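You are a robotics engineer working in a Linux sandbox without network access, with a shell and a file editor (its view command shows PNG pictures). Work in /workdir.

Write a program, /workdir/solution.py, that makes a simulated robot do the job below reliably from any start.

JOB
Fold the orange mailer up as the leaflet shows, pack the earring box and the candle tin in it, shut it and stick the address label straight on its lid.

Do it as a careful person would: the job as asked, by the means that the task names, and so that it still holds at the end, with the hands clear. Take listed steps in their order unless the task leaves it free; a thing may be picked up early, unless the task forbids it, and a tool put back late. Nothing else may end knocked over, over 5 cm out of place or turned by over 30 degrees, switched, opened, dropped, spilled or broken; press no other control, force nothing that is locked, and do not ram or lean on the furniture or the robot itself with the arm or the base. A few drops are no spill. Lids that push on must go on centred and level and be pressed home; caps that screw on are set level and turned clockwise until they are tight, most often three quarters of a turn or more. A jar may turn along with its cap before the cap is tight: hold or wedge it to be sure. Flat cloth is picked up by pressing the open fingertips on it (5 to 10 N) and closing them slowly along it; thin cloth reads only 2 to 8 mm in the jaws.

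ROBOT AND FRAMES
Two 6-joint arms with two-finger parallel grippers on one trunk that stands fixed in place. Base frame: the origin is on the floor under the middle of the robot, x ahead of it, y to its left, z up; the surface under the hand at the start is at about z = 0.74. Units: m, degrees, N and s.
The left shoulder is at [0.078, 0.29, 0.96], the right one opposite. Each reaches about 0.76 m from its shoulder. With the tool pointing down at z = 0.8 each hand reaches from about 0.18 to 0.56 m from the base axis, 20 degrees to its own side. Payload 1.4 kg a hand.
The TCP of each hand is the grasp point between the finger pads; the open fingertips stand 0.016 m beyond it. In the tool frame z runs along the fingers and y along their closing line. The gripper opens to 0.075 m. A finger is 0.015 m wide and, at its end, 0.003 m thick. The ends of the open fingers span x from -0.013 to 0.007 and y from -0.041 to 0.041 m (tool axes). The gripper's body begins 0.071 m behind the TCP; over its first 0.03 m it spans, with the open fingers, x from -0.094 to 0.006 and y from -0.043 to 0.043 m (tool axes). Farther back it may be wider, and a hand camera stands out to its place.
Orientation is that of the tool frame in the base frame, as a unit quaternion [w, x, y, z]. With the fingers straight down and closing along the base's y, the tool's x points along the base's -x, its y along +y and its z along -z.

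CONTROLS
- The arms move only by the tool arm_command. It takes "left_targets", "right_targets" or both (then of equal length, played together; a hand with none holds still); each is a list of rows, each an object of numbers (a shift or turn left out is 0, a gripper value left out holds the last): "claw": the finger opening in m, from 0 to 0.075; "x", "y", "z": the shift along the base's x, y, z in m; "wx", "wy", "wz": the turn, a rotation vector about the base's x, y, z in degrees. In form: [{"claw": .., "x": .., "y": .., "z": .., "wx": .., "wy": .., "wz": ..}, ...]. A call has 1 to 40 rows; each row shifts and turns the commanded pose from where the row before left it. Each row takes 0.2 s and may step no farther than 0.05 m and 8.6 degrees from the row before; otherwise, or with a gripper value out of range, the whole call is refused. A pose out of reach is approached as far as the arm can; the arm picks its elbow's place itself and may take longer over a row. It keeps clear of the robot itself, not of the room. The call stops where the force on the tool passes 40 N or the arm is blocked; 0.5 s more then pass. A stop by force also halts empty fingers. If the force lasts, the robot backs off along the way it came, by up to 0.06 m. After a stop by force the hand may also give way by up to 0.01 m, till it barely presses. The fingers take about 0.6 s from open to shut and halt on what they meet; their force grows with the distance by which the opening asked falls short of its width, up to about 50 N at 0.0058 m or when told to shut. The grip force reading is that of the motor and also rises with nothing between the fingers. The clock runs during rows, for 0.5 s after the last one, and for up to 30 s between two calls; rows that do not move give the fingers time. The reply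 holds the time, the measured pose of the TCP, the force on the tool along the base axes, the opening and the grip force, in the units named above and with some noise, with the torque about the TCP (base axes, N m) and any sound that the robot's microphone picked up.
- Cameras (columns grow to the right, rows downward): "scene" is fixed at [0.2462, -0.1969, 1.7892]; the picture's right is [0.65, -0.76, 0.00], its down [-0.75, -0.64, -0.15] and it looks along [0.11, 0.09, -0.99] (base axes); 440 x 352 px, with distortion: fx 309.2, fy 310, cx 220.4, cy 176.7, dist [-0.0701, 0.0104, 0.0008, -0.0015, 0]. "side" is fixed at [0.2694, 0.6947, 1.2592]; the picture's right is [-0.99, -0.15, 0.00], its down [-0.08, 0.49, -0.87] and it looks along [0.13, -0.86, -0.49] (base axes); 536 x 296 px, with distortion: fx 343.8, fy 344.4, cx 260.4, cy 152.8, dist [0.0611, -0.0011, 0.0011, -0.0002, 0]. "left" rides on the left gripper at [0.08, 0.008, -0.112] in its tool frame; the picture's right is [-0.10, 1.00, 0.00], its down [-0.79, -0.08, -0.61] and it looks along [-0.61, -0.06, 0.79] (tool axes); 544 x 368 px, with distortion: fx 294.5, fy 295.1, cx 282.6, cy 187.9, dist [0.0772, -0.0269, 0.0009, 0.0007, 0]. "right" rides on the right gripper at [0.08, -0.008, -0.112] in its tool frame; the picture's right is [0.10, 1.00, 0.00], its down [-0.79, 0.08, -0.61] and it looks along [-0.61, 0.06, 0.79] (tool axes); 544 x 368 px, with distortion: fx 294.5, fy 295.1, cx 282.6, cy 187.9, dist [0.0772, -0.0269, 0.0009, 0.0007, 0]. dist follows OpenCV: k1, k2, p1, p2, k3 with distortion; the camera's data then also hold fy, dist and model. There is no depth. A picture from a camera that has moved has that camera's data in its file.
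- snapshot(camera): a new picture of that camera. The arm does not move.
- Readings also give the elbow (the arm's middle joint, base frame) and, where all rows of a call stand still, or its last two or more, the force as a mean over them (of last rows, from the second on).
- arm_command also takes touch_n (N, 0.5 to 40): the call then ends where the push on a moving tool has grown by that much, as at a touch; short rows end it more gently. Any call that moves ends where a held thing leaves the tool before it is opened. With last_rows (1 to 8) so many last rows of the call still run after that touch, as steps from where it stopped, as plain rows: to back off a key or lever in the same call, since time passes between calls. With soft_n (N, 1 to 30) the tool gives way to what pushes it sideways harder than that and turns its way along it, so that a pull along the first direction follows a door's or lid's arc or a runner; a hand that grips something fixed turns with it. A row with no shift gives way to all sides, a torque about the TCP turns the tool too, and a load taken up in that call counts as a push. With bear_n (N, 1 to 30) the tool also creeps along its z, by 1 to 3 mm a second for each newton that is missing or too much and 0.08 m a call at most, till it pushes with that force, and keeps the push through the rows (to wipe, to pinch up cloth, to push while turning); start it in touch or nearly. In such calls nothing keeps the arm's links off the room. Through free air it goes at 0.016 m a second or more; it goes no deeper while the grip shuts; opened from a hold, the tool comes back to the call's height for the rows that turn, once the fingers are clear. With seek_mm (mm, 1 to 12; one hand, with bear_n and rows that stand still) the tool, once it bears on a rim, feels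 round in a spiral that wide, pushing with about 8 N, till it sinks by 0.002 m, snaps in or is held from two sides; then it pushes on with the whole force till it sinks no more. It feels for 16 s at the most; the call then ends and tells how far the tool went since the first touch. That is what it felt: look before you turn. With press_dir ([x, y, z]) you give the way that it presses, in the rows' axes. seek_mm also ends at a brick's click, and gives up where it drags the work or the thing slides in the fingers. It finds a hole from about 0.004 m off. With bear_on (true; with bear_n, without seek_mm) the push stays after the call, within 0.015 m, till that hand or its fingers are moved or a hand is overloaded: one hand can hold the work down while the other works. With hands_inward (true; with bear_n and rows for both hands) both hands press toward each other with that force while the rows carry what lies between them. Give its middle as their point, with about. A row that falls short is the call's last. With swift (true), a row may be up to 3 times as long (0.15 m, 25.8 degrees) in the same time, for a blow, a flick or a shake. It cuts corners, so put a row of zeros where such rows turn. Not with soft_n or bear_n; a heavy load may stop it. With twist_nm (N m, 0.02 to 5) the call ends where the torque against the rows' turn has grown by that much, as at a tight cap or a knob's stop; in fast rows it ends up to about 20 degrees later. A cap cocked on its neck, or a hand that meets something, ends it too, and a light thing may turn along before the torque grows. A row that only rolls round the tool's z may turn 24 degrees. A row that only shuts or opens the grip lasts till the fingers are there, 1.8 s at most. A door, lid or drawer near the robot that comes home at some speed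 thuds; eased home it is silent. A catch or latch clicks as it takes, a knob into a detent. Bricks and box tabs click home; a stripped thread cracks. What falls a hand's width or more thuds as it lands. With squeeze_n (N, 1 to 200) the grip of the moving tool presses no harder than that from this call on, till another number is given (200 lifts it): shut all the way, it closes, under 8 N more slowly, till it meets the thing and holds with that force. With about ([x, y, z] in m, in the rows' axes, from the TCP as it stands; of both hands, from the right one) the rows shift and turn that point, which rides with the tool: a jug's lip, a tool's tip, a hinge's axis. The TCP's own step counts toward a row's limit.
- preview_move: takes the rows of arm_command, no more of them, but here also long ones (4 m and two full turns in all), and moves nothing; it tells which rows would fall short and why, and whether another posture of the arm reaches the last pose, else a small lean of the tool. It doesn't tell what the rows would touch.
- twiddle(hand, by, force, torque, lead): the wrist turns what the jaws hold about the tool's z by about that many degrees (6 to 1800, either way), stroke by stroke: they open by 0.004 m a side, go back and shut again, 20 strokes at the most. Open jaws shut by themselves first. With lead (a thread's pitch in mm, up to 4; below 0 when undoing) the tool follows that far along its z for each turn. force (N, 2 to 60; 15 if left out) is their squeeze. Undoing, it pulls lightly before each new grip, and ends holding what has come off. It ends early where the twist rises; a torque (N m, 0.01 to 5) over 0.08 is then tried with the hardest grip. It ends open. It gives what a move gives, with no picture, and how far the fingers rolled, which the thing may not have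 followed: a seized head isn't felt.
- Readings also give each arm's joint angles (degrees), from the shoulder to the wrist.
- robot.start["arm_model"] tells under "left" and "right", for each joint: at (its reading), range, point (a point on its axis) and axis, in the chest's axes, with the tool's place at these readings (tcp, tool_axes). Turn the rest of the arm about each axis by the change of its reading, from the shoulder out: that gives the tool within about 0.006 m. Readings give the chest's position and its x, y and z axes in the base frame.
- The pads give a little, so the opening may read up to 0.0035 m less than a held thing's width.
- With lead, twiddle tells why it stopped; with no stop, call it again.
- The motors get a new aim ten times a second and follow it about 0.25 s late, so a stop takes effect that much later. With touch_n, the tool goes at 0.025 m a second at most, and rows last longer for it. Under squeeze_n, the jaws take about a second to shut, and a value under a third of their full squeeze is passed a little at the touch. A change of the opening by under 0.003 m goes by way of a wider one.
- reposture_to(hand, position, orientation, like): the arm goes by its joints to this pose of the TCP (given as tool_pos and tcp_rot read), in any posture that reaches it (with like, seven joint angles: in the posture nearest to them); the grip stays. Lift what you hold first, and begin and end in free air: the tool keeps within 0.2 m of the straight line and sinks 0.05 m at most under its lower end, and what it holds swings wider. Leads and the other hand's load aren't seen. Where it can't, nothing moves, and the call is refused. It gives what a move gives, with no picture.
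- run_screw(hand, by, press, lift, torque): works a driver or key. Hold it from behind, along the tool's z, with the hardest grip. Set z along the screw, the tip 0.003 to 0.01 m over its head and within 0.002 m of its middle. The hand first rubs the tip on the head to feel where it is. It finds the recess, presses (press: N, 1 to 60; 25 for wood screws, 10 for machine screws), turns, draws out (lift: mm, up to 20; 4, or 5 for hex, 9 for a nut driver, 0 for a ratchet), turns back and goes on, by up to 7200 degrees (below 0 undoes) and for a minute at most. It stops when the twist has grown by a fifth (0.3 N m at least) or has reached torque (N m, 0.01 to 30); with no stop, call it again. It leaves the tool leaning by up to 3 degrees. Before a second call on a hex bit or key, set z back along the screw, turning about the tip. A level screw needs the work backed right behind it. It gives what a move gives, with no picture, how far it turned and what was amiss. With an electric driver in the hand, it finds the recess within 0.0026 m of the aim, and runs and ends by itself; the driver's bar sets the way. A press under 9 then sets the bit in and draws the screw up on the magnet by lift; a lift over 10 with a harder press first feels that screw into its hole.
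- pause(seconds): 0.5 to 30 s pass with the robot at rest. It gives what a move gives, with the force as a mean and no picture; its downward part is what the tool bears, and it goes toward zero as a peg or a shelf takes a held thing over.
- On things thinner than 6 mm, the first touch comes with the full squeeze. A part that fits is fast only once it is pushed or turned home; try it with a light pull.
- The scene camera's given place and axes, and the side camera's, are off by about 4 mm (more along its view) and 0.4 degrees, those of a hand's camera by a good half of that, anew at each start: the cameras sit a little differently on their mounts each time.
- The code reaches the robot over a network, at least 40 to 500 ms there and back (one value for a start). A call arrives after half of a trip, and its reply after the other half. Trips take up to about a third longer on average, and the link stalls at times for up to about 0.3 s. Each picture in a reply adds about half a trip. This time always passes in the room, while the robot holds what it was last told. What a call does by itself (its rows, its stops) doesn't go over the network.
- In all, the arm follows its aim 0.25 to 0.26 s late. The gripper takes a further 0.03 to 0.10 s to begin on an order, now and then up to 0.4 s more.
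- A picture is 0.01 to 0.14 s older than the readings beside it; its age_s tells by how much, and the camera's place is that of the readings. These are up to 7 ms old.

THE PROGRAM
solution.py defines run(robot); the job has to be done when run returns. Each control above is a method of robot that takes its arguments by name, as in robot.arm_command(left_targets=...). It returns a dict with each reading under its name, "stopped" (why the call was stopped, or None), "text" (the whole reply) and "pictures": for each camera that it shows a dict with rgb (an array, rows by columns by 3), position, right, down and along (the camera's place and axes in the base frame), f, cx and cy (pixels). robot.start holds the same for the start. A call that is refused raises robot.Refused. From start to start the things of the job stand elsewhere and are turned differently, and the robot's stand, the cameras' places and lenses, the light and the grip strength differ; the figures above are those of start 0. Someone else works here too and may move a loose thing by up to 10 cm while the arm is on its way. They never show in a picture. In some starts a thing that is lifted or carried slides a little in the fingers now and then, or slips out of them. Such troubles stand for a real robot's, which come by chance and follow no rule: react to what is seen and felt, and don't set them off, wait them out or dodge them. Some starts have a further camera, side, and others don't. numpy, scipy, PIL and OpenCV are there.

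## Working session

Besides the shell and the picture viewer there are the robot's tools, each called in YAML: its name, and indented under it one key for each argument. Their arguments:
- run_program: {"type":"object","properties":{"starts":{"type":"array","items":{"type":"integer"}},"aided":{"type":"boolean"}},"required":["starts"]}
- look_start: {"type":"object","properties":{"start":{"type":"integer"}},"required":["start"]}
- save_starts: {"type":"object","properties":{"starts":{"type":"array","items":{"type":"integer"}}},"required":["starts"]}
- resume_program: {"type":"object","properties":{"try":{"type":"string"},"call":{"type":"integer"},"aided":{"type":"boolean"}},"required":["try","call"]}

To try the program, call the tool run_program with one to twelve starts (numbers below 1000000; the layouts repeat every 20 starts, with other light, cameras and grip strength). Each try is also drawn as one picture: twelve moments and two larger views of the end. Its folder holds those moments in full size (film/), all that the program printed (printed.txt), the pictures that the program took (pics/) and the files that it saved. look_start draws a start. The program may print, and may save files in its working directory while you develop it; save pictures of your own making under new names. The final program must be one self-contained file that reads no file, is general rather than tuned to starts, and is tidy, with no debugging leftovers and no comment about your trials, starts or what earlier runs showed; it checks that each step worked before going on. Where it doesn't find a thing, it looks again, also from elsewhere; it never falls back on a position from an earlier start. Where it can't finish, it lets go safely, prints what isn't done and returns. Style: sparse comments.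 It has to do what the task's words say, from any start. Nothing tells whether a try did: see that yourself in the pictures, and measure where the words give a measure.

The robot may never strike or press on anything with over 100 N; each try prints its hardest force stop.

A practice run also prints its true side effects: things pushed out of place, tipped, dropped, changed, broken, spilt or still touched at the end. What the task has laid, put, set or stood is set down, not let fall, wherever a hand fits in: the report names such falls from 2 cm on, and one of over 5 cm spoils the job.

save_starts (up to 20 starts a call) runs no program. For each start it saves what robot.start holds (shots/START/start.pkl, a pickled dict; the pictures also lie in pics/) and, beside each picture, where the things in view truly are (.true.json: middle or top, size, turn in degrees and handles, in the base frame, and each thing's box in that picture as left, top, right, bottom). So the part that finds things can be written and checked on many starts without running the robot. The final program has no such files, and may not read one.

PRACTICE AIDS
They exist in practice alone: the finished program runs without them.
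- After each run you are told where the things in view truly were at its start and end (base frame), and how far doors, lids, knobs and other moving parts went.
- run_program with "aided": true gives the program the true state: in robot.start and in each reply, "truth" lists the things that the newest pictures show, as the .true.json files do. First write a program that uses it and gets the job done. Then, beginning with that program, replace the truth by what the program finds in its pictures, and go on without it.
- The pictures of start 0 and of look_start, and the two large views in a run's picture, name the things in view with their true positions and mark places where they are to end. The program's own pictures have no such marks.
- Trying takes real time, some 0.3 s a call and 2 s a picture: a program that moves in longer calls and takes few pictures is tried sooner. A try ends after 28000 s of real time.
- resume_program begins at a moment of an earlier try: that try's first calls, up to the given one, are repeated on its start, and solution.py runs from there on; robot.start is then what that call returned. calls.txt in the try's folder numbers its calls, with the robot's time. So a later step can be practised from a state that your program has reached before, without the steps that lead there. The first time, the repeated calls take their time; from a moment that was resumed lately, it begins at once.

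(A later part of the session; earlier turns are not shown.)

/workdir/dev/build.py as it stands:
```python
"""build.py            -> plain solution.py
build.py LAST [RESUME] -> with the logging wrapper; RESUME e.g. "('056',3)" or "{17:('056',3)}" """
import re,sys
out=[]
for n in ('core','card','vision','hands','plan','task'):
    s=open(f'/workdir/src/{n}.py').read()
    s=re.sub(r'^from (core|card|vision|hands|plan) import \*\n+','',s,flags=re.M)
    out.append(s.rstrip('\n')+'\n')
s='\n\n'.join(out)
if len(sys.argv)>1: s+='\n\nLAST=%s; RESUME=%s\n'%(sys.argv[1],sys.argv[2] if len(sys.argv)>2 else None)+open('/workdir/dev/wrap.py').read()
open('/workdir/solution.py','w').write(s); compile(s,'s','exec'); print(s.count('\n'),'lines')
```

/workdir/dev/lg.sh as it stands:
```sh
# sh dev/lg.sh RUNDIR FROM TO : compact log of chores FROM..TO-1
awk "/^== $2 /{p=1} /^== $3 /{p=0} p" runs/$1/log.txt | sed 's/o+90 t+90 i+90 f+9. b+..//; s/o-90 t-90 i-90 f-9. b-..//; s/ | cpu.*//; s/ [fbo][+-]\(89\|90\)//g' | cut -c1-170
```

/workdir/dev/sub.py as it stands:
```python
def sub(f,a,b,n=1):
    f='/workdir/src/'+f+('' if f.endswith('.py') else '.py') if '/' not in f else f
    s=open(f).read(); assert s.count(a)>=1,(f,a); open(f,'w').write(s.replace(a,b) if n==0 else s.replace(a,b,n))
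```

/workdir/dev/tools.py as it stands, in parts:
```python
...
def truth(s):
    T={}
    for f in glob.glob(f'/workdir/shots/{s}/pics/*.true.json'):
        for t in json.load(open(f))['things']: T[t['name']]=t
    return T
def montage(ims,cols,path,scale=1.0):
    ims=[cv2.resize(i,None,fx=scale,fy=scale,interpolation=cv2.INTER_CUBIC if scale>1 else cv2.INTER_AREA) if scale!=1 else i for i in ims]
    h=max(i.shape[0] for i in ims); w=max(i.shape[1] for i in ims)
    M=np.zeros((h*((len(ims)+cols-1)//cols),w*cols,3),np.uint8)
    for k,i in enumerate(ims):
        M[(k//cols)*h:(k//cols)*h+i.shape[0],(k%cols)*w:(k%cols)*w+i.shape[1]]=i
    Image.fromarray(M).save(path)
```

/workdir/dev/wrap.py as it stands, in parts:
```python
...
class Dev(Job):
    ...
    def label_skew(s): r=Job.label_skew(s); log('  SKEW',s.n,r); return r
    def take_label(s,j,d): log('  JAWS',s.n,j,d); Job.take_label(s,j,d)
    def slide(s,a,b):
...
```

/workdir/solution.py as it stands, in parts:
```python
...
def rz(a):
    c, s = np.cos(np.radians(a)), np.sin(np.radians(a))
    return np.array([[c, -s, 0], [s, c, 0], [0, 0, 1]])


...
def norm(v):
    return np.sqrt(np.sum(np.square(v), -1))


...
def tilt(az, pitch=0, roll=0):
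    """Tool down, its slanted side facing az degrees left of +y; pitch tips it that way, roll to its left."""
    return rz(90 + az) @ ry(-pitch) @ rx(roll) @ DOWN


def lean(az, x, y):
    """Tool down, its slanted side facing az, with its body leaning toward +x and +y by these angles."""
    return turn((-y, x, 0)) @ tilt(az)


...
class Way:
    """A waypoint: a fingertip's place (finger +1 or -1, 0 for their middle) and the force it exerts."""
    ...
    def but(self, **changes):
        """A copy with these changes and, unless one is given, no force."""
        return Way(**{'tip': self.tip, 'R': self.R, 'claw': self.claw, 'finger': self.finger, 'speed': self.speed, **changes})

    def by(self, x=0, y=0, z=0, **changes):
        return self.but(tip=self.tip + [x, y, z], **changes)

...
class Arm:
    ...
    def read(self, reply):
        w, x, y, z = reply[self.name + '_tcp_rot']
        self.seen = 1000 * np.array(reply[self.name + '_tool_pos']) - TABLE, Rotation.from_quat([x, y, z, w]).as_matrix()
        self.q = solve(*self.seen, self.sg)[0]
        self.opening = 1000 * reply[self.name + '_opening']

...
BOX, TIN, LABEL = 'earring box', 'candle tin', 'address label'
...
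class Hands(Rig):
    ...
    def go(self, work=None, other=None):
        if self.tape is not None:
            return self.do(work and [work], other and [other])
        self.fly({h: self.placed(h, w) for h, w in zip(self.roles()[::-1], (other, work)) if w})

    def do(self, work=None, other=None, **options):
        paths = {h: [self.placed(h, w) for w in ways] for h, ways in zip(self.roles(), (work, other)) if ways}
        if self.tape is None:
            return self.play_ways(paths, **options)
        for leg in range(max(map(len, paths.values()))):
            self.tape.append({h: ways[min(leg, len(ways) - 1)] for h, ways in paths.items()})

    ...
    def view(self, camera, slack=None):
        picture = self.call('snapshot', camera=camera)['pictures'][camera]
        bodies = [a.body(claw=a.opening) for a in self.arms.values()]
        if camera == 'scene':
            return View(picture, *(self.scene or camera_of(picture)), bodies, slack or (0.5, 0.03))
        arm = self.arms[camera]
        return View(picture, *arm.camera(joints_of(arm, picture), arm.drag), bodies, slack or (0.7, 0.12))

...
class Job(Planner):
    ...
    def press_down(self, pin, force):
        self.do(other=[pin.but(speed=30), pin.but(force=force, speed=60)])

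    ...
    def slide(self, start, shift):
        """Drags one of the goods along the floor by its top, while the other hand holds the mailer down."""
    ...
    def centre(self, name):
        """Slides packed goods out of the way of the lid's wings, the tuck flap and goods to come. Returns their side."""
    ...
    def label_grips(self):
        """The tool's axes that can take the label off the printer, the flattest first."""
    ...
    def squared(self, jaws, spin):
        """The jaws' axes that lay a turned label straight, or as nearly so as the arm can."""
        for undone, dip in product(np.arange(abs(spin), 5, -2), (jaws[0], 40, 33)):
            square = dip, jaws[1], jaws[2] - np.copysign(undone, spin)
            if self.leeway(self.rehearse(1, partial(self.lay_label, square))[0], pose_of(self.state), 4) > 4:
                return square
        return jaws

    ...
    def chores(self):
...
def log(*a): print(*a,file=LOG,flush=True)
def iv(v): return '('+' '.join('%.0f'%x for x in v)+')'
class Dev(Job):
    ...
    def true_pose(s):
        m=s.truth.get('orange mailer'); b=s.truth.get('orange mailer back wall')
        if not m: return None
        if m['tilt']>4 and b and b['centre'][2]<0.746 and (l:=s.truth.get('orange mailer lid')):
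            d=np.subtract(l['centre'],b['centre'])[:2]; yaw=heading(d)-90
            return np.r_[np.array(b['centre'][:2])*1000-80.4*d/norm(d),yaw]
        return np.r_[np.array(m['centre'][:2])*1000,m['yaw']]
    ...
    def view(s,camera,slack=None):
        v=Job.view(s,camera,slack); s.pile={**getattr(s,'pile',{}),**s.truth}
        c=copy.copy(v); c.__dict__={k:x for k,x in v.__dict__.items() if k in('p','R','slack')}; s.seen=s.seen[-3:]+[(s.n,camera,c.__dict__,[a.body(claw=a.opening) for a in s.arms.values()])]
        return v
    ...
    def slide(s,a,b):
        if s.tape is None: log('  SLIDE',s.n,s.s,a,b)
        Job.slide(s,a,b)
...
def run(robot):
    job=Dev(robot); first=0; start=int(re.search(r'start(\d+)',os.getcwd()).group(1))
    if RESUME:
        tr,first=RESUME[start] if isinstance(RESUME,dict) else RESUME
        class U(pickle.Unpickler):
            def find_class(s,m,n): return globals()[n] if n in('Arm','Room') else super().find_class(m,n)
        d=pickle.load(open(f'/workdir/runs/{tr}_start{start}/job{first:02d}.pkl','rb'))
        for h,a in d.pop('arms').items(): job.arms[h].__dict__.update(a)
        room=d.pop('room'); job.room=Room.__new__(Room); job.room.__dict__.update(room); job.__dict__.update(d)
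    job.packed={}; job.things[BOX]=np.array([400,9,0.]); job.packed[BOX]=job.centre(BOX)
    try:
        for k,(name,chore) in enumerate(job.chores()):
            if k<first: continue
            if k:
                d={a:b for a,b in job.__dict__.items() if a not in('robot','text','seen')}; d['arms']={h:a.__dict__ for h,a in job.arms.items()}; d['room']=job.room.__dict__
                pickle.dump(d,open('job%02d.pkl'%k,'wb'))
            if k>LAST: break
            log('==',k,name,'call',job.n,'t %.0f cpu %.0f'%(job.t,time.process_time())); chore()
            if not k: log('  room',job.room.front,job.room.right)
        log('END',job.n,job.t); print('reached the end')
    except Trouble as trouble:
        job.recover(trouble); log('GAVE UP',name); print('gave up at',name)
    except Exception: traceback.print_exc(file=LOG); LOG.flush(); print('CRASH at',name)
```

```bash
cd /workdir && cp keep/solution_084.py solution.py; head -50 runs/087_start1012/log.txt | cut -c1-170; sh dev/lg.sh 087_start1012 17 21 | head -30; ls runs/087_start1012/pics | tail -30 | tr '\n' ' '
```

```text
  AT 362 (409 49 -91) s 1 leeway 30
  SLIDE 362 1 [40. -8.] [-11.  10.]
  LOOK 365 (408 49 -91)  F88 B85 o+90 t+90 i+90 f+93 b+86 o-90 t-90 i-90 f-94 b-88 | true (2 4 -1) F90 f+89 o+90 t+91 i+88 f-89 b-89 o-90 t-93 i-86 w-6 | cpu 0.1
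    368 r(40 -8 30) e(3 -2 -3) F(1 -2 0) o1.5 l(-78 -8 70) e(3 -2 0) F(-0 -0 0) o2.7 | (2 3 -1) 
    369 l(-78 -8 60) e(2 -2 1) F(-1 -2 13) o2.1 | (2 3 -1) b-91
    370 r(29 -23 95) e(3 -1 -1) F(0 -1 -1) o1.5 | (2 3 -1) 
    371 l(-84 -18 100) e(4 -2 4) F(0 1 -2) o2.7 | (2 3 -1) 
  LOOK 377 l r (409 46 -91)  F88 B86 o+90 t+90 i+90 f+93 b+86 o-90 t-90 i-90 f-94 b-88 | true (-1 3 -1) f+89 o+90 t+91 f-89 b-90 o-90 t-93 i-86 w-6 | cpu 0.5
  SEEK 379 earring box (403 6 179) (404 10 11 179 0)
  AT 379 (409 46 -91) s 1 leeway 30
  SLIDE 379 1 [41. -5.] [-12.   7.]
  LOOK 382 (409 49 -91)  F88 B86 o+90 t+90 i+90 f+93 b+86 o-90 t-90 i-90 f-94 b-88 | true (2 3 -1) F89 f+89 o+90 t+91 i+88 f-89 b-90 o-90 t-93 i-86 w-6 | cpu 0.1
    384 r(41 -5 30) e(-1 -0 0) F(-0 -1 0) o1.0 l(-78 -8 70) e(0 -0 -0) F(-0 -2 1) o2.0 | (-1 3 -1) b-90
    385 l(-78 -8 60) e(2 -2 0) F(-2 -1 12) o1.6 | (-1 4 -1) 
    386 r(29 -23 95) e(0 0 1) F(1 1 -1) o1.0 | (-1 4 -1) 
    387 l(-84 -18 100) e(3 -1 3) F(-0 -1 -1) o2.0 | (-1 4 -1) 
  LOOK 393 l r (409 47 -92)  F88 B86 o+90 t+90 i+90 f+93 b+86 o-90 t-90 i-90 f-94 b-88 w-3 | true (-0 4 -0) f+89 t+91 f-89 b-89 o-90 t-93 i-86 w-6 | cpu 0.4
  SEEK 395 earring box (405 8 178) (407 12 11 179 0)
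== 11 packing the candle tin call 395 t 831 cpu 4
  AT 395 (409 47 -92) s -1 leeway 30
    401 l(-300 73 30) e(-1 -1 -0) F(0 -1 0) o74.7 | (-0 4 -0) 
    402 l(-303 84 5) e(0 -2 -1) F(0 -2 2) o74.7 | (-0 4 -0) 
    403 l(-303 84 5) e(-0 -0 -0) F(1 -1 1) o45.8 | (-0 4 -0) 
    404 l(-303 84 43) e(0 -6 -1) F(0 0 -2) o45.8 | (-0 4 -0) 
    406 l(-30 4 68) e(3 -8 -4)r(-2 -0 -0) F(-1 -2 1) o45.8 | (-0 4 -0) 
    409 l(-30 4 28) e(3 2 1) F(-1 -1 1) o45.8 | (-0 4 -0) 
    410 l(-30 4 8) e(-1 -5 -1) F(-1 -2 4) o45.8 | (-0 4 -0) 
    411 l(-30 4 8) e(-1 -1 -0) F(-1 -1 1) o55.0 | (-4 2 -2) 
    412 l(-30 -14 99) e(2 2 2) F(0 1 -0) o55.0 | (-4 2 -2) 
  LOOK 418 l r (407 51 -93)  F88 B86 o+90 t+90 i+90 f+93 b+86 o-90 t-90 i-90 f-94 b-88 w-3 | true (-0 4 -1) f+89 t+91 f-89 b-89 o-90 t-93 i-86 w-6 | cpu 0.5
  SEEK 419 candle tin (408 77 14) (410 78 11 51 0)
== 12 the tuck flap call 419 t 873 cpu 5
  AT 419 (407 51 -93) s 1 leeway 17
  LOOK 421 (409 48 -93)  F88 B87 o+90 t+90 i+90 f+93 b+86 o-90 t-90 i-90 f-94 b-88 w-4 | true (-3 2 -1) f+89 o+90 t+91 i+88 b-89 o-90 t-93 w-6 | cpu 0.1
    424 l(-42 59 120) e(1 -5 -10) F(-0 1 0) o39.9 | (-0 4 -1) 
    425 l(-42 59 120) e(1 -5 -10) F(-0 -1 1) o2.1 | (0 2 -1) L6
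    426 l(-42 53 120) e(1 -3 -10) F(-0 3 -1) o2.1 | (-1 -3 -1) 
  LOOK 428 r (400 52 -93)  F93 B89 o+90 t+90 i+90 f+93 b+86 o-90 t-90 i-90 f-94 b-88 | true (-0 4 -1) B85 L6 t+91 f-89 b-89 o-90 t-93 i-86 w-3 | cpu 0.3
    432 r(25 70 202) e(0 1 -0) F(-0 -0 1) o2.3 | (-0 4 -1) 
    433 r(25 58 205) e(-2 -10 -6)r(-1 1 1) F(1 7 -1) o1.7 l(-42 60 120) e(-2 6 -5)r(5 -1 -0) F(-2 -4 -2) o2.3 | (-0 18 -1) t3 T14
    434 r(25 49 205) e(-2 -4 -7) F(-0 8 0) o1.6 l(-42 60 120) e(-2 5 -5)r(5 -0 -1) F(-2 -4 -2) o2.3 | (-0 18 -2) t3 
    435 r(25 36 202) e(-1 0 -8) F(0 9 2) o1.7 l(-42 60 120) e(-1 3 -6)r(5 -0 -1) F(-1 -4 -3) o2.3 | (-1 17 -2) B87 T27
    436 r(25 24 194) e(-1 0 -15) F(-1 8 2) o1.7 l(-42 60 120) e(-0 3 -8)r(5 0 -1) F(-1 -6 -0) o2.3 | (-2 14 -3) L9 T55
    437 r(25 16 184) e(3 -17 -25)r(-3 -2 2) F(0 2 2) o2.4 l(-42 60 120) e(0 3 -8)r(4 0 0) F(0 -1 -1) o2.2 | (0 15 -1) T89
    438 r(25 11 171) e(3 -10 -20)r(-2 -2 1) F(-1 2 2) o2.1 l(-42 60 120) e(1 1 -9)r(3 0 -0) F(1 -1 -1) o2.2 | (0 14 -1) L6 T98
    439 r(25 10 158) e(4 -5 -18)r(-2 -2 0) F(-2 1 2) o2.1 l(-42 60 120) e(2 -0 -9)r(3 0 0) F(1 0 -1) o2.2 | (1 14 0) T110 w-3
    441 r(120 -0 200) e(-1 2 2) F(-1 3 1) o2.1 l(-42 60 120) e(-0 -1 -8)r(1 0 1) F(0 0 -0) o2.2 | (-2 10 0) T66
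    442 l(-42 60 120) e(-0 -1 -8)r(1 0 1) F(-0 1 1) o30.3 | (-2 10 0) L3 w-6
    443 l(-122 60 187) e(-0 -8 -8) F(-0 -2 -0) o30.3 | (-2 10 0) 
  LOOK 448 l r (407 52 -93)  F93 B90 T67 o+90 t+90 i+90 f+93 b+86 o-90 t-90 i-90 f-94 b-88 | true (-1 4 -0) F89 L3 T66 t+91 f-89 b-89 o-90 t-93 i-86 w-6 | cpu 1.1
== 17 the address label call 585 t 1258 cpu 20
  AT 585 (421 -21 -60) s 1 leeway 10
  JAWS 585 (48, 1, -32) 0
    591 r(366 -192 79) e(0 1 -0) F(-1 -1 1) o21.8 LAB tip(-0 -50 79) true(485 -417 75 -69 0) abs(436 -434 79) | (4 2 -1) 
  TROUBLE 592 the label is not in front of the fingers
  LOOK 598 l r (421 -20 -60)  F89 B92 L91 T85  w+90  w-90 | true (4 2 -1) F89 L91 T88 t+90 t-90 i-89 w-94
  AT 598 (421 -20 -60) s 1 leeway 10
  JAWS 598 (48, 1, -32) 1.5
    605 r(366 -191 78) e(2 1 1) F(-0 -1 0) o22.0 LAB tip(2 -48 79) true(485 -417 75 -69 0) abs(439 -435 79) | (4 2 -1) 
  TROUBLE 606 the label is not in front of the fingers
  LOOK 612 l r (422 -20 -60)  F89 B92 L91 T85  w+90  w-90 | true (4 2 -1) F89 L91 t+90 w+103 t-90 i-89 w-94
  AT 612 (422 -20 -60) s 1 leeway 10
  JAWS 612 (48, 1, -32) 3
    619 r(367 -191 76) e(0 1 -0) F(-1 -2 0) o22.1 LAB tip(0 -47 76) true(485 -417 75 -69 0) abs(439 -433 76) | (4 2 -1) 
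  TROUBLE 620 the label is not in front of the fingers
  LOOK 628 l r (422 -20 -60)  F89 B92 L91 T85  w+90  w-90 | true (4 2 -1) F89 L91 t+90 w+103 t-90 i-89 w-94
  AT 628 (422 -20 -60) s 1 leeway 10
  JAWS 628 (48, 1, -32) 0
    635 r(366 -193 79) e(0 0 1) F(-0 -0 1) o21.9 LAB tip(0 -51 80) true(485 -417 75 -69 0) abs(435 -434 80) | (4 2 -1) 
  TROUBLE 636 the label is not in front of the fingers
  LOOK 642 l r (421 -20 -60)  F89 B92 L91 T85  w+90  w-90 | true (4 2 -1) F89 L91 t+90 w+103 t-90 i-89 w-94
  AT 642 (421 -20 -60) s 1 leeway 10
  JAWS 642 (48, 1, -32) 1.5
    649 r(367 -192 78) e(1 3 4) F(0 -1 2) o22.2 LAB tip(0 -46 82) true(485 -417 75 -69 0) abs(440 -433 82) | (4 2 -1) 
  TROUBLE 650 the label is not in front of the fingers
  LOOK 656 l r (421 -21 -60)  F89 B92 L91 T85  w+90  w-90 | true (4 2 -1) F89 L91 T88 t+90 t-90 i-89 w-94
  AT 656 (421 -21 -60) s 1 leeway 10
  JAWS 656 (48, 1, -32) 3
    663 r(366 -190 76) e(0 -1 -2) F(0 -1 0) o22.5 LAB tip(0 -49 74) true(485 -417 75 -69 0) abs(437 -433 74) | (4 2 -1) 
  TROUBLE 664 the label is not in front of the fingers
711_right.json 711_right.png 716_right.json 716_right.png 722_scene.json 722_scene.png 723_left.json 723_left.png 724_right.json 724_right.png 727_right.json 727_right.png 732_right.json 732_right.png 736_scene.json 736_scene.png 737_left.json 737_left.png 738_right.json 738_right.png 741_right.json 741_right.png 746_right.json 746_right.png 750_scene.json 750_scene.png 751_left.json 751_left.png 752_right.json 752_right.png 
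```

```bash
cd /workdir && python - <<'E'
import sys; sys.path[:0]=['dev']
from rp import *
import tools
ims=[cv2.cvtColor(cv2.imread(f'runs/087_start1012/pics/{n}_right.png'),cv2.COLOR_BGR2RGB) for n in (741,746)]
tools.montage(ims,2,'v/a.png')
E
```

```text
(no output)
```

View /workdir/v/a.png

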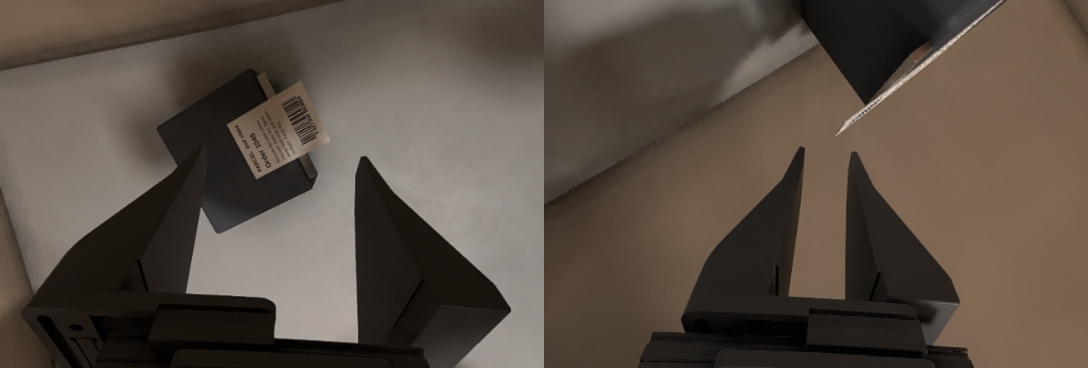

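```bash
cd /workdir
python dev/build.py 10 "('086',11)" && python - <<'E'
s=open('/workdir/solution.py').read()
s=s.replace("""    try:
        for k,(name,chore) in enumerate(job.chores()):""","""    j=job; j.s=1; hold=Way((-78, -8, 60), lean(52, -22, -22), 2)
    def box():
        j.view('right'); t=j.truth.get(BOX); m=j.truth.get('orange mailer')
        if t and m:
            p=j.true_pose(); b=(np.r_[np.array(t['centre'][:2])*1000-p[:2],0])@rz(p[2]); log('BOX',iv(b),iv([t['yaw']-p[2],t['tilt']])); return b[:2]
    at=np.array([40,-8.])
    j.go(Way((*at,95),tilt(0,27),2).by(y=-25),hold.by(z=40)); j.do(other=[hold.by(z=10,speed=80)],settle=True); j.press_down(hold,(0,0,-10))
    for claw,pitch,f,shift in ((2,27,5,(-16,14)),(2,27,11,(12,-14)),(2,27,11,(-16,14)),(22,20,8,(12,-14)),(22,20,8,(-16,14))):
        shift=np.array(shift,float); top=Way((*at,20),tilt(0,pitch),claw,speed=30); end=top.by(*shift); pull=.5*f*shift/norm(shift); log('TEST',claw,pitch,f,shift)
        j.do([top.by(z=10,speed=100)],settle=True); j.do([top,top.but(force=(0,0,-f))]); j.do([top.but(force=(*pull,-f))]); j.do([end.but(force=(*pull,-f))]); j.do([end,end.by(z=25,speed=100),end.by(y=-25,z=60,speed=100)])
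        b=box(); at=at if b is None else b+(0,2)
    return
    try:
        for k,(name,chore) in enumerate(job.chores()):""")
open('/workdir/solution.py','w').write(s)
E
```

```text
2488 lines
```

resume_program:
  try: "086_start1012"
  call: 362
  aided: true

```text
start 1012: the program ran to its end; ended at 862 s after 46 calls; force stops 0; side effects: order box left roll is still touched; picture: runs/088_start1012/film.png
truly, at the start (base frame, m): orange mailer middle [0.407, -0.006, 0.741], turned -42.0 degrees; earring box middle [0.275, 0.22, 0.748], turned 23.0 degrees; orange mailer inside top [0.41, -0.003, 0.743], turned -42.0 degrees; candle tin middle [0.358, 0.33, 0.748], turned 79.0 degrees; address label middle [0.485, -0.417, 0.815], turned -69.0 degrees; orange mailer front wall middle [0.353, -0.066, 0.741], turned to 0.0 degrees (shut 90.0, open 0.0); orange mailer left back ear middle [0.384, 0.121, 0.741], turned to 0.0 degrees (shut 90.0, open 0.0); orange mailer left lid wing middle [0.445, 0.175, 0.741], turned to 0.0 degrees (shut 90.0, open 0.0); orange mailer left inner wall middle [0.276, 0.112, 0.741], turned to -0.0 degrees (shut 90.0, open 0.0); orange mailer left wall top middle [0.299, 0.091, 0.741], turned to -0.0 degrees (shut 90.0, open 0.0); orange mailer left front ear middle [0.278, 0.003, 0.741], turned to -0.0 degrees (shut 90.0, open 0.0); orange mailer right front ear middle [0.43, -0.133, 0.741], turned to -0.0 degrees (shut 90.0, open 0.0); orange mailer left outer wall middle [0.323, 0.069, 0.741], turned to -0.0 degrees (shut 90.0, open 0.0); orange mailer right outer wall middle [0.491, -0.081, 0.741], turned to -0.0 degrees (shut 90.0, open 0.0); orange mailer back wall middle [0.461, 0.054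, 0.741], turned to -0.0 degrees (shut 90.0, open 0.0); orange mailer lid middle [0.514, 0.112, 0.741], turned to -0.0 degrees (shut 90.0, open 0.0)
truly, at the end (base frame, m): orange mailer middle [0.413, 0.046, 0.741], turned -92.0 degrees; earring box middle [0.402, 0.008, 0.751], turned 178.0 degrees; orange mailer inside top [0.417, 0.046, 0.743], turned -92.0 degrees; candle tin middle [0.503, 0.344, 0.748], turned 70.0 degrees; address label middle [0.485, -0.417, 0.815], turned -69.0 degrees; orange mailer left wall top middle [0.416, 0.125, 0.799], turned to 93.3 degrees (shut 90.0, open 0.0); orange mailer left inner wall middle [0.416, 0.122, 0.771], turned to 86.0 degrees (shut 90.0, open 0.0); orange mailer left outer wall middle [0.416, 0.129, 0.771], turned to 90.4 degrees (shut 90.0, open 0.0); orange mailer right wall top middle [0.411, -0.034, 0.799], turned to 91.2 degrees (shut 90.0, open 0.0); orange mailer front wall middle [0.361, 0.048, 0.77], turned to 89.1 degrees (shut 90.0, open 0.0); orange mailer right front ear middle [0.381, -0.033, 0.769], turned to 89.4 degrees (shut 90.0, open 0.0); orange mailer left lid wing middle [0.475, 0.137, 0.85], turned to 6.3 degrees (shut 90.0, open 0.0); orange mailer right inner wall middle [0.411, -0.031, 0.771], turned to 88.1 degrees (shut 90.0, open 0.0); orange mailer right outer wall middle [0.41, -0.038, 0.771], turned to 89.5 degrees (shut 90.0, open 0.0); orange mailer lid middle [0.474, 0.044, 0.849], turned to 0.4 degrees (shut 90.0, open 0.0); orange mailer right back ear middle [0.442, -0.035, 0.771], turned to 89.4 degrees (shut 90.0, open 0.0)
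truly, parts that move: orange mailer front wall turns from 90 (shut) to 0 (open) degrees: 0 at the start, 0 to 89.5 on the way, 89.1 at the end; orange mailer left back ear turns from 90 (shut) to 0 (open) degrees: 0 at the start, 0 to 90.8 on the way, 90.8 at the end; orange mailer left lid wing turns from 90 (shut) to 0 (open) degrees: 0 at the start, 0 to 6.3 on the way, 6.3 at the end; orange mailer left inner wall turns from 90 (shut) to 0 (open) degrees: -0 at the start, -0 to 86 on the way, 86 at the end; orange mailer left wall top turns from 90 (shut) to 0 (open) degrees: -0 at the start, -0 to 93.3 on the way, 93.3 at the end; orange mailer left front ear turns from 90 (shut) to 0 (open) degrees: -0 at the start, -0 to -0 on the way, -0 at the end; orange mailer right front ear turns from 90 (shut) to 0 (open) degrees: -0 at the start, -0 to 89.4 on the way, 89.4 at the end; orange mailer left outer wall turns from 90 (shut) to 0 (open) degrees: -0 at the start, -0 to 90.4 on the way, 90.4 at the end
```

```bash
cd /workdir && cp keep/solution_084.py solution.py; cut -c1-120 runs/088_start1012/log.txt
```

```text
    367 l(-78 -8 70) e(1 -1 -0) F(-0 -1 1) o2.7 | (2 3 -1) 
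    368 l(-78 -8 60) e(3 -1 1) F(-1 -1 12) o2.3 | (2 4 -1) 
TEST 2 27 5 [-16.  14.]
    371 r(40 -8 30) e(-1 2 -1) F(-0 -2 -0) o1.7 | (2 4 -1) 
    372 r(40 -8 20) e(-1 1 3) F(2 -2 9) o1.7 | (2 4 -1) 
    373 r(40 -8 20) e(-1 1 3) F(2 -3 8) o1.7 | (2 4 -1) 
    374 r(24 6 20) e(9 -9 3)r(-2 -2 0) F(6 -5 8) o1.5 | (2 4 -1) 
    375 r(24 -19 80) e(1 0 -2) F(-2 2 -0) o1.7 | (2 4 -1) b-91
BOX (34 -5 0) (271 0)
TEST 2 27 11 [ 12. -14.]
    379 r(34 -3 30) e(-1 1 -1) F(0 -0 0) o1.7 | (2 4 -1) 
    380 r(34 -3 20) e(-2 1 2) F(-1 -1 13) o1.7 | (2 4 -1) 
    381 r(34 -3 20) e(1 -0 2) F(-2 2 16) o1.7 | (2 4 -1) 
    382 r(46 -17 20) e(-8 10 2)r(2 2 -0) F(-5 5 8) o1.7 | (2 4 -1) 
    383 r(46 -42 80) e(-3 2 1) F(-2 2 1) o1.7 | (2 4 -1) 
BOX (41 -12 0) (270 0)
TEST 2 27 11 [-16.  14.]
    387 r(41 -10 30) e(1 -2 -1) F(1 -2 0) o1.7 | (2 4 -1) 
    388 r(41 -10 20) e(1 -2 2) F(2 -3 14) o1.7 | (2 4 -1) 
    389 r(41 -10 20) e(-1 -2 2) F(3 -5 13) o1.7 | (2 4 -1) 
    390 r(25 4 20) e(14 -16 2)r(-3 -3 0) F(8 -6 14) o1.6 | (2 4 -1) 
    391 r(25 -21 80) e(1 -1 -2) F(1 1 -1) o1.7 | (2 4 -1) 
BOX (37 -8 0) (270 0)
TEST 22 20 8 [ 12. -14.]
    395 r(37 -6 30) e(2 -3 -2) F(1 -2 0) o21.9 | (2 4 -1) 
    396 r(37 -6 20) e(-1 -0 2) F(0 -1 9) o21.9 | (2 4 -1) 
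    397 r(37 -6 20) e(1 -2 1) F(-1 1 11) o21.9 | (2 4 -1) 
    398 r(49 -20 20) e(-7 8 2)r(2 2 0) F(-4 5 7) o21.5 | (2 4 -1) 
    399 r(49 -45 80) e(1 -1 -2) F(1 1 -0) o21.9 | (2 4 -1) 
BOX (42 -14 0) (270 0)
TEST 22 20 8 [-16.  14.]
    403 r(42 -12 30) e(1 -0 -1) F(1 -1 1) o21.9 | (2 4 -1) 
    404 r(42 -12 20) e(1 -1 2) F(1 -1 10) o21.9 | (2 4 -1) 
    405 r(42 -12 20) e(-1 -1 2) F(4 -4 9) o21.9 | (2 4 -1) 
    406 r(26 2 20) e(13 -13 2)r(-3 -2 0) F(6 -4 12) o21.4 | (2 4 -1) 
    407 r(26 -23 80) e(2 -2 -3) F(-4 4 -0) o21.5 | (2 4 -1) 
BOX (38 -10 0) (270 0)
```

```bash
cd /workdir && python - <<'E'
import sys; sys.path[:0]=['dev']
from sub import sub
sub('task','GOODS_HEIGHT + 3), tilt(0, 27), 2, speed=30)','GOODS_HEIGHT + 5), tilt(0, 27), 2, speed=30)')
sub('task','2.5 * shift / norm(shift)','5 * shift / norm(shift)')
sub('task','top.but(force=(0, 0, -5)), end.but(force=(*pull, -5)), end, end.by(y=-25, z=75, speed=120)]','top.but(force=(0, 0, -4)), end.but(force=(*pull, -4)), end.by(z=5), end.by(y=-25, z=75, speed=120)]')
sub('task','''        for deeper in (0, 1.5, 3, 0, 1.5, 3, 0, 1.5):
''','''        for choice, deeper in product((0, 2, 5), (0, 1.5, 3)):
''')
sub('task','jaws = self.label_grips()[0]\n','jaws = self.label_grips()[choice]\n')
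E
OFF=16 OMP_NUM_THREADS=1 python dev/mock.py 3; python dev/build.py 10 "('086',11)" && python - <<'E'
s=open('/workdir/solution.py').read()
s=s.replace("""    try:
        for k,(name,chore) in enumerate(job.chores()):""","""    job.packed={}; job.things[BOX]=np.array([400,9,0.]); job.packed[BOX]=job.centre(BOX)
    try:
        for k,(name,chore) in enumerate(job.chores()):""")
open('/workdir/solution.py','w').write(s)
E
```

```text
3 front 168 ps30 30 30 s24 24 26 26 30 30 30 p30 D30 p30 D21 29 25 s19 19 30  V1 (48, 1, -24)>(48, -24)  | t 846 calls 339 pics 117 cpu 19 bad 0
2488 lines
```

resume_program:
  try: "086_start1012"
  call: 362
  aided: true

```text
start 1012: the program ran to its end; ended at 838 s after 34 calls; force stops 0; side effects: none; picture: runs/089_start1012/film.png
truly, at the start (base frame, m): orange mailer middle [0.407, -0.006, 0.741], turned -42.0 degrees; earring box middle [0.275, 0.22, 0.748], turned 23.0 degrees; orange mailer inside top [0.41, -0.003, 0.743], turned -42.0 degrees; candle tin middle [0.358, 0.33, 0.748], turned 79.0 degrees; address label middle [0.485, -0.417, 0.815], turned -69.0 degrees; orange mailer front wall middle [0.353, -0.066, 0.741], turned to 0.0 degrees (shut 90.0, open 0.0); orange mailer left back ear middle [0.384, 0.121, 0.741], turned to 0.0 degrees (shut 90.0, open 0.0); orange mailer left lid wing middle [0.445, 0.175, 0.741], turned to 0.0 degrees (shut 90.0, open 0.0); orange mailer left inner wall middle [0.276, 0.112, 0.741], turned to -0.0 degrees (shut 90.0, open 0.0); orange mailer left wall top middle [0.299, 0.091, 0.741], turned to -0.0 degrees (shut 90.0, open 0.0); orange mailer left front ear middle [0.278, 0.003, 0.741], turned to -0.0 degrees (shut 90.0, open 0.0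); orange mailer right front ear middle [0.43, -0.133, 0.741], turned to -0.0 degrees (shut 90.0, open 0.0); orange mailer left outer wall middle [0.323, 0.069, 0.741], turned to -0.0 degrees (shut 90.0, open 0.0); orange mailer right outer wall middle [0.491, -0.081, 0.741], turned to -0.0 degrees (shut 90.0, open 0.0); orange mailer back wall middle [0.461, 0.054, 0.741], turned to -0.0 degrees (shut 90.0, open 0.0); orange mailer lid middle [0.514, 0.112, 0.741], turned to -0.0 degrees (shut 90.0, open 0.0)
truly, at the end (base frame, m): orange mailer middle [0.413, 0.046, 0.741], turned -92.0 degrees; earring box middle [0.413, 0.02, 0.751], turned 179.0 degrees; orange mailer inside top [0.417, 0.046, 0.743], turned -92.0 degrees; candle tin middle [0.503, 0.344, 0.748], turned 70.0 degrees; address label middle [0.485, -0.417, 0.815], turned -69.0 degrees; orange mailer left wall top middle [0.416, 0.126, 0.799], turned to 93.1 degrees (shut 90.0, open 0.0); orange mailer left lid wing middle [0.474, 0.137, 0.85], turned to 6.2 degrees (shut 90.0, open 0.0); orange mailer right lid wing middle [0.47, -0.049, 0.849], turned to 1.3 degrees (shut 90.0, open 0.0); orange mailer right wall top middle [0.411, -0.034, 0.799], turned to 91.2 degrees (shut 90.0, open 0.0); orange mailer left outer wall middle [0.416, 0.13, 0.771], turned to 89.5 degrees (shut 90.0, open 0.0); orange mailer left inner wall middle [0.416, 0.122, 0.771], turned to 86.2 degrees (shut 90.0, open 0.0); orange mailer tuck flap middle [0.478, 0.044, 0.924], turned to -0.1 degrees (shut 90.0, open 0.0); orange mailer left back ear middle [0.448, 0.125, 0.771], turned to 89.5 degrees (shut 90.0, open 0.0); orange mailer right outer wall middle [0.41, -0.037, 0.771], turned to 89.5 degrees (shut 90.0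, open 0.0); orange mailer lid middle [0.473, 0.044, 0.849], turned to 1.4 degrees (shut 90.0, open 0.0); orange mailer right inner wall middle [0.411, -0.03, 0.771], turned to 88.1 degrees (shut 90.0, open 0.0)
truly, parts that move: orange mailer front wall turns from 90 (shut) to 0 (open) degrees: 0 at the start, 0 to 89.5 on the way, 89.4 at the end; orange mailer left back ear turns from 90 (shut) to 0 (open) degrees: 0 at the start, 0 to 90.9 on the way, 89.5 at the end; orange mailer left lid wing turns from 90 (shut) to 0 (open) degrees: 0 at the start, 0 to 6.2 on the way, 6.2 at the end; orange mailer left inner wall turns from 90 (shut) to 0 (open) degrees: -0 at the start, -0 to 86.2 on the way, 86.2 at the end; orange mailer left wall top turns from 90 (shut) to 0 (open) degrees: -0 at the start, -0 to 93.3 on the way, 93.1 at the end; orange mailer left front ear turns from 90 (shut) to 0 (open) degrees: -0 at the start, -0 to -0 on the way, -0 at the end; orange mailer right front ear turns from 90 (shut) to 0 (open) degrees: -0 at the start, -0 to -0 on the way, -0 at the end; orange mailer left outer wall turns from 90 (shut) to 0 (open) degrees: -0 at the start, -0 to 90.5 on the way, 89.5 at the end
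reached the end
```

```bash
cd /workdir && cut -c1-120 runs/089_start1012/log.txt; python dev/build.py 20 "('086',17)" && sed -i 's/Job.take_label(s,j,d)/Job.take_label(s,(j[0],j[1],j[2]-28),d)/' solution.py; grep -c "j\[2\]-28" solution.py; grep "^== 17" runs/086_start1014/log.txt
```

```text
  AT 362 (409 49 -91) s 1 leeway 30
  SLIDE 362 1 [40. -8.] [-11.  10.]
  LOOK 365 (408 49 -91)  F88 B85 o+90 t+90 i+90 f+93 b+86 o-90 t-90 i-90 f-94 b-88 | true (2 4 -1) F90 o+90 t+91 i+88 b-
    368 r(40 -8 32) e(2 -1 -2) F(1 -2 0) o1.5 l(-78 -8 70) e(3 -2 0) F(-1 -1 -0) o2.7 | (2 3 -1) 
    369 l(-78 -8 60) e(2 -2 1) F(-1 -0 12) o2.4 | (2 3 -1) b-91
    370 r(29 -23 97) e(3 -0 -3) F(0 -0 0) o1.5 | (2 3 -1) 
    371 l(-84 -18 100) e(3 -2 4) F(-0 0 -2) o2.8 | (2 3 -1) b-89
  LOOK 377 l r (409 48 -91)  F88 B85 o+90 t+90 i+90 f+93 b+86 o-90 t-90 i-90 f-94 b-88 | true (1 3 -1) o+90 t+91 i+88 b-
  SEEK 379 earring box (406 9 179) (407 13 11 179 0)
  AT 379 (409 48 -91) s 1 leeway 30
  SLIDE 379 1 [39. -2.] [-10.   4.]
  LOOK 382 (408 49 -91)  F88 B85 o+90 t+90 i+90 f+93 b+86 o-90 t-90 i-90 f-94 b-88 | true (2 4 -1) F89 o+90 t+91 i+88 b-
    385 r(39 -2 32) e(0 -0 -0) F(1 -1 0) o1.1 l(-78 -8 70) e(2 -2 -1) F(-0 -0 1) o1.9 | (1 3 -1) 
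    386 l(-78 -8 60) e(3 -1 0) F(-3 -2 14) o1.4 | (2 4 -1) 
    387 r(29 -23 97) e(2 -2 0) F(-0 1 -2) o1.1 | (2 4 -1) 
    388 l(-84 -18 100) e(5 -3 2) F(0 1 -2) o1.9 | (2 4 -1) 
  LOOK 394 l r (410 47 -92)  F88 B85 o+90 t+90 i+90 f+93 b+86 o-90 t-90 i-90 f-94 b-88 | true (1 3 -0) o+90 t+91 i+88 b-
  SEEK 396 earring box (410 25 -1) (413 20 11 179 0)
END 396 834.6
2488 lines
1
== 17 the address label call 524 t 1017 cpu 47
```

resume_program:
  try: "086_start1014"
  call: 524
  aided: true

```text
start 1014: the program ran to its end; ended at 1110 s after 54 calls; force stops 0; side effects: none; picture: runs/090_start1014/film.png
truly, at the start (base frame, m): orange mailer middle [0.407, 0.051, 0.741], turned -81.0 degrees; earring box middle [0.326, 0.33, 0.748], turned -99.0 degrees; orange mailer inside top [0.411, 0.051, 0.743], turned -81.0 degrees; candle tin middle [0.434, 0.349, 0.748], turned 16.0 degrees; address label middle [0.583, -0.211, 0.815], turned -74.0 degrees; orange mailer right front ear middle [0.346, -0.063, 0.741], turned to -0.0 degrees (shut 90.0, open 0.0); orange mailer front wall middle [0.328, 0.038, 0.741], turned to 0.0 degrees (shut 90.0, open 0.0); orange mailer left inner wall middle [0.379, 0.225, 0.741], turned to -0.0 degrees (shut 90.0, open 0.0); orange mailer left wall top middle [0.384, 0.194, 0.741], turned to -0.0 degrees (shut 90.0, open 0.0); orange mailer left outer wall middle [0.389, 0.162, 0.741], turned to -0.0 degrees (shut 90.0, open 0.0); orange mailer left front ear middle [0.313, 0.139, 0.741], turned to -0.0 degrees (shut 90.0, open 0.0); orange mailer right outer wall middle [0.426, -0.06, 0.741], turned to -0.0 degrees (shut 90.0, open 0.0); orange mailer right wall top middle [0.431, -0.092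, 0.741], turned to -0.0 degrees (shut 90.0, open 0.0); orange mailer left back ear middle [0.469, 0.165, 0.741], turned to 0.0 degrees (shut 90.0, open 0.0); orange mailer right inner wall middle [0.436, -0.123, 0.741], turned to -0.0 degrees (shut 90.0, open 0.0); orange mailer right back ear middle [0.502, -0.037, 0.741], turned to 0.0 degrees (shut 90.0, open 0.0)
truly, at the end (base frame, m): orange mailer middle [0.435, 0.042, 0.741], turned -80.0 degrees; earring box middle [0.433, 0.012, 0.751], turned -170.0 degrees; orange mailer inside top [0.439, 0.043, 0.743], turned -80.0 degrees; candle tin middle [0.423, 0.07, 0.751], turned 12.0 degrees; address label middle [0.441, 0.03, 0.799], turned -83.0 degrees; orange mailer left front ear middle [0.392, 0.116, 0.77], turned to 89.4 degrees (shut 90.0, open 0.0); orange mailer left wall top middle [0.422, 0.121, 0.799], turned to 93.1 degrees (shut 90.0, open 0.0); orange mailer left outer wall middle [0.421, 0.124, 0.771], turned to 89.5 degrees (shut 90.0, open 0.0); orange mailer left inner wall middle [0.422, 0.117, 0.771], turned to 86.1 degrees (shut 90.0, open 0.0); orange mailer left lid wing middle [0.424, 0.111, 0.776], turned to 96.5 degrees (shut 90.0, open 0.0); orange mailer front wall middle [0.384, 0.033, 0.77], turned to 87.9 degrees (shut 90.0, open 0.0); orange mailer tuck flap middle [0.387, 0.034, 0.769], turned to 88.2 degrees (shut 90.0, open 0.0); orange mailer left back ear middle [0.45, 0.126, 0.769], turned to 89.5 degrees (shut 90.0, open 0.0); orange mailer lid middle [0.436, 0.042, 0.797], turned to 91.4 degrees (shut 90.0, open 0.0); orange mailer right front ear middle [0.419, -0.042, 0.77], turned to 89.4 degrees (shut 90.0, open 0.0); orange mailer right wall top middle [0.449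, -0.037, 0.799], turned to 92.9 degrees (shut 90.0, open 0.0)
truly, parts that move: orange mailer right front ear turns from 90 (shut) to 0 (open) degrees: -0 at the start, -0 to 161.6 on the way, 89.4 at the end; orange mailer front wall turns from 90 (shut) to 0 (open) degrees: 0 at the start, 0 to 105.4 on the way, 87.9 at the end; orange mailer left inner wall turns from 90 (shut) to 0 (open) degrees: -0 at the start, -0 to 107.8 on the way, 86.1 at the end; orange mailer left wall top turns from 90 (shut) to 0 (open) degrees: -0 at the start, -0 to 98.3 on the way, 93.1 at the end; orange mailer left outer wall turns from 90 (shut) to 0 (open) degrees: -0 at the start, -0.2 to 90.4 on the way, 89.5 at the end; orange mailer left front ear turns from 90 (shut) to 0 (open) degrees: -0 at the start, -0 to 162.8 on the way, 89.4 at the end; orange mailer right outer wall turns from 90 (shut) to 0 (open) degrees: -0 at the start, -0.1 to 90.5 on the way, 89.5 at the end; orange mailer right wall top turns from 90 (shut) to 0 (open) degrees: -0 at the start, -0 to 94.4 on the way, 92.9 at the end
reached the end
```

```bash
cd /workdir && cp keep/solution_084.py solution.py; sh dev/lg.sh 090_start1014 17 21 | cut -c1-150
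```

```text
== 17 the address label call 524 t 1017 cpu 1
  AT 524 (439 39 -81) s 1 leeway 30
  JAWS 524 (48, -1, 0) 0
    531 r(276 55 79) e(1 -1 0) F(-0 -2 0) o22.3 LAB tip(1 -52 79) true(583 -211 75 -74 0) abs(537 -225 79) | (1 -3 -0) 
    534 r(273 78 79) e(0 -0 0) F(1 -1 1) o22.3 LAB tip(0 -27 79) true(583 -211 75 -74 0) abs(560 -218 79) | (1 -3 -0) 
    535 r(273 80 84) e(1 -2 -3) F(-0 -1 -1) o13.1 LAB tip(1 -27 81) true(583 -211 79 -74 0) abs(560 -219 81) | (1 -3 -0) 
    536 r(273 81 85) e(1 1 3) F(-1 -0 -1) o0.9 LAB tip(1 -24 87) true(587 -210 85 -74 0) abs(564 -217 87) | (1 -3 -0) 
    537 r(279 33 139) e(0 -1 0) F(0 -0 -2) o0.8 LAB tip(0 -74 139) true(529 -227 116 -74 51) abs(515 -231 139) | (1 -3 -0) 
  LOOK 543 l (439 39 -81)  F89 B92 L92 T85  w+90  w-90 | true (1 -4 -0) F89 B91 L92 T88 t+93 i+86 w+102 t-93 w-97
  TURN 544 29.55
  LAY 546 (48, -1, np.float64(-29.55))
  LOOK 549 (440 35 -81)  F89 B91 L92 T85  w+90  w-90 | true (-3 -4 0) F89 L92 T88 t+93 w+102 t-93 i-86 w-97
    552 r(12 -2 119) e(-1 1 0) F(-1 1 -0) o0.8 LAB tip(-269 -73 119) true(455 27 96 -83 52) abs(440 27 119) | (1 -4 -0) 
  LOOK 553 (441 34 -81)  F89 B91 L92 T85  w+90  w-90 | true (-4 -4 -0) F89 L92 T88 t+93 w+102 t-93 i-86 w-97
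    554 r(12 -23 67) e(-1 3 6) F(-2 2 1) o0.8 LAB tip(-272 -92 73) true(446 27 70 -83 3) abs(422 25 73) | (1 -4 -0) i+86
    555 l(7 27 60) e(-3 -6 3)r(-1 1 -0) F(-3 -3 11) o2.2 | (1 -5 -0) 
    556 r(12 -23 67) e(-0 2 3) F(1 -1 0) o11.5 LAB tip(-271 -93 70) true(443 26 67 -83 2) abs(421 24 70) | (1 -4 -0) 
    557 r(52 -80 122) e(1 1 3) F(-4 2 -1) o11.5 LAB tip(-237 -155 125) true(442 26 60 -83 2) abs(371 -26 125) | (1 -4 -0) 
    559 l(-38 12 110) e(4 -1 -1) F(1 3 -1) o2.7 | (-4 -4 1) L91
  LOOK 565 l r (438 43 -80)  F89 B92 L93 T85  w+90  w-90 | true (1 -3 0) L91 t+93 w+102 t-93 i-86 w-96
  SKEW 567 -4.050000000000011
== 18 keeping the lid shut call 567 t 1096 cpu 3
  GAP 570 -0.25
== 19 checking the label call 570 t 1101 cpu 3
  LOOK 575 l r (438 43 -80)  F89 B92 L92 T85  w+90  w-90 | true (0 -4 -0) F88 B91 L91 T88 t+93 i+86 w+102 t-93
  SKEW 577 -3.75
== 20 clearing the hands call 577 t 1105 cpu 3
END 578 1109.4
```

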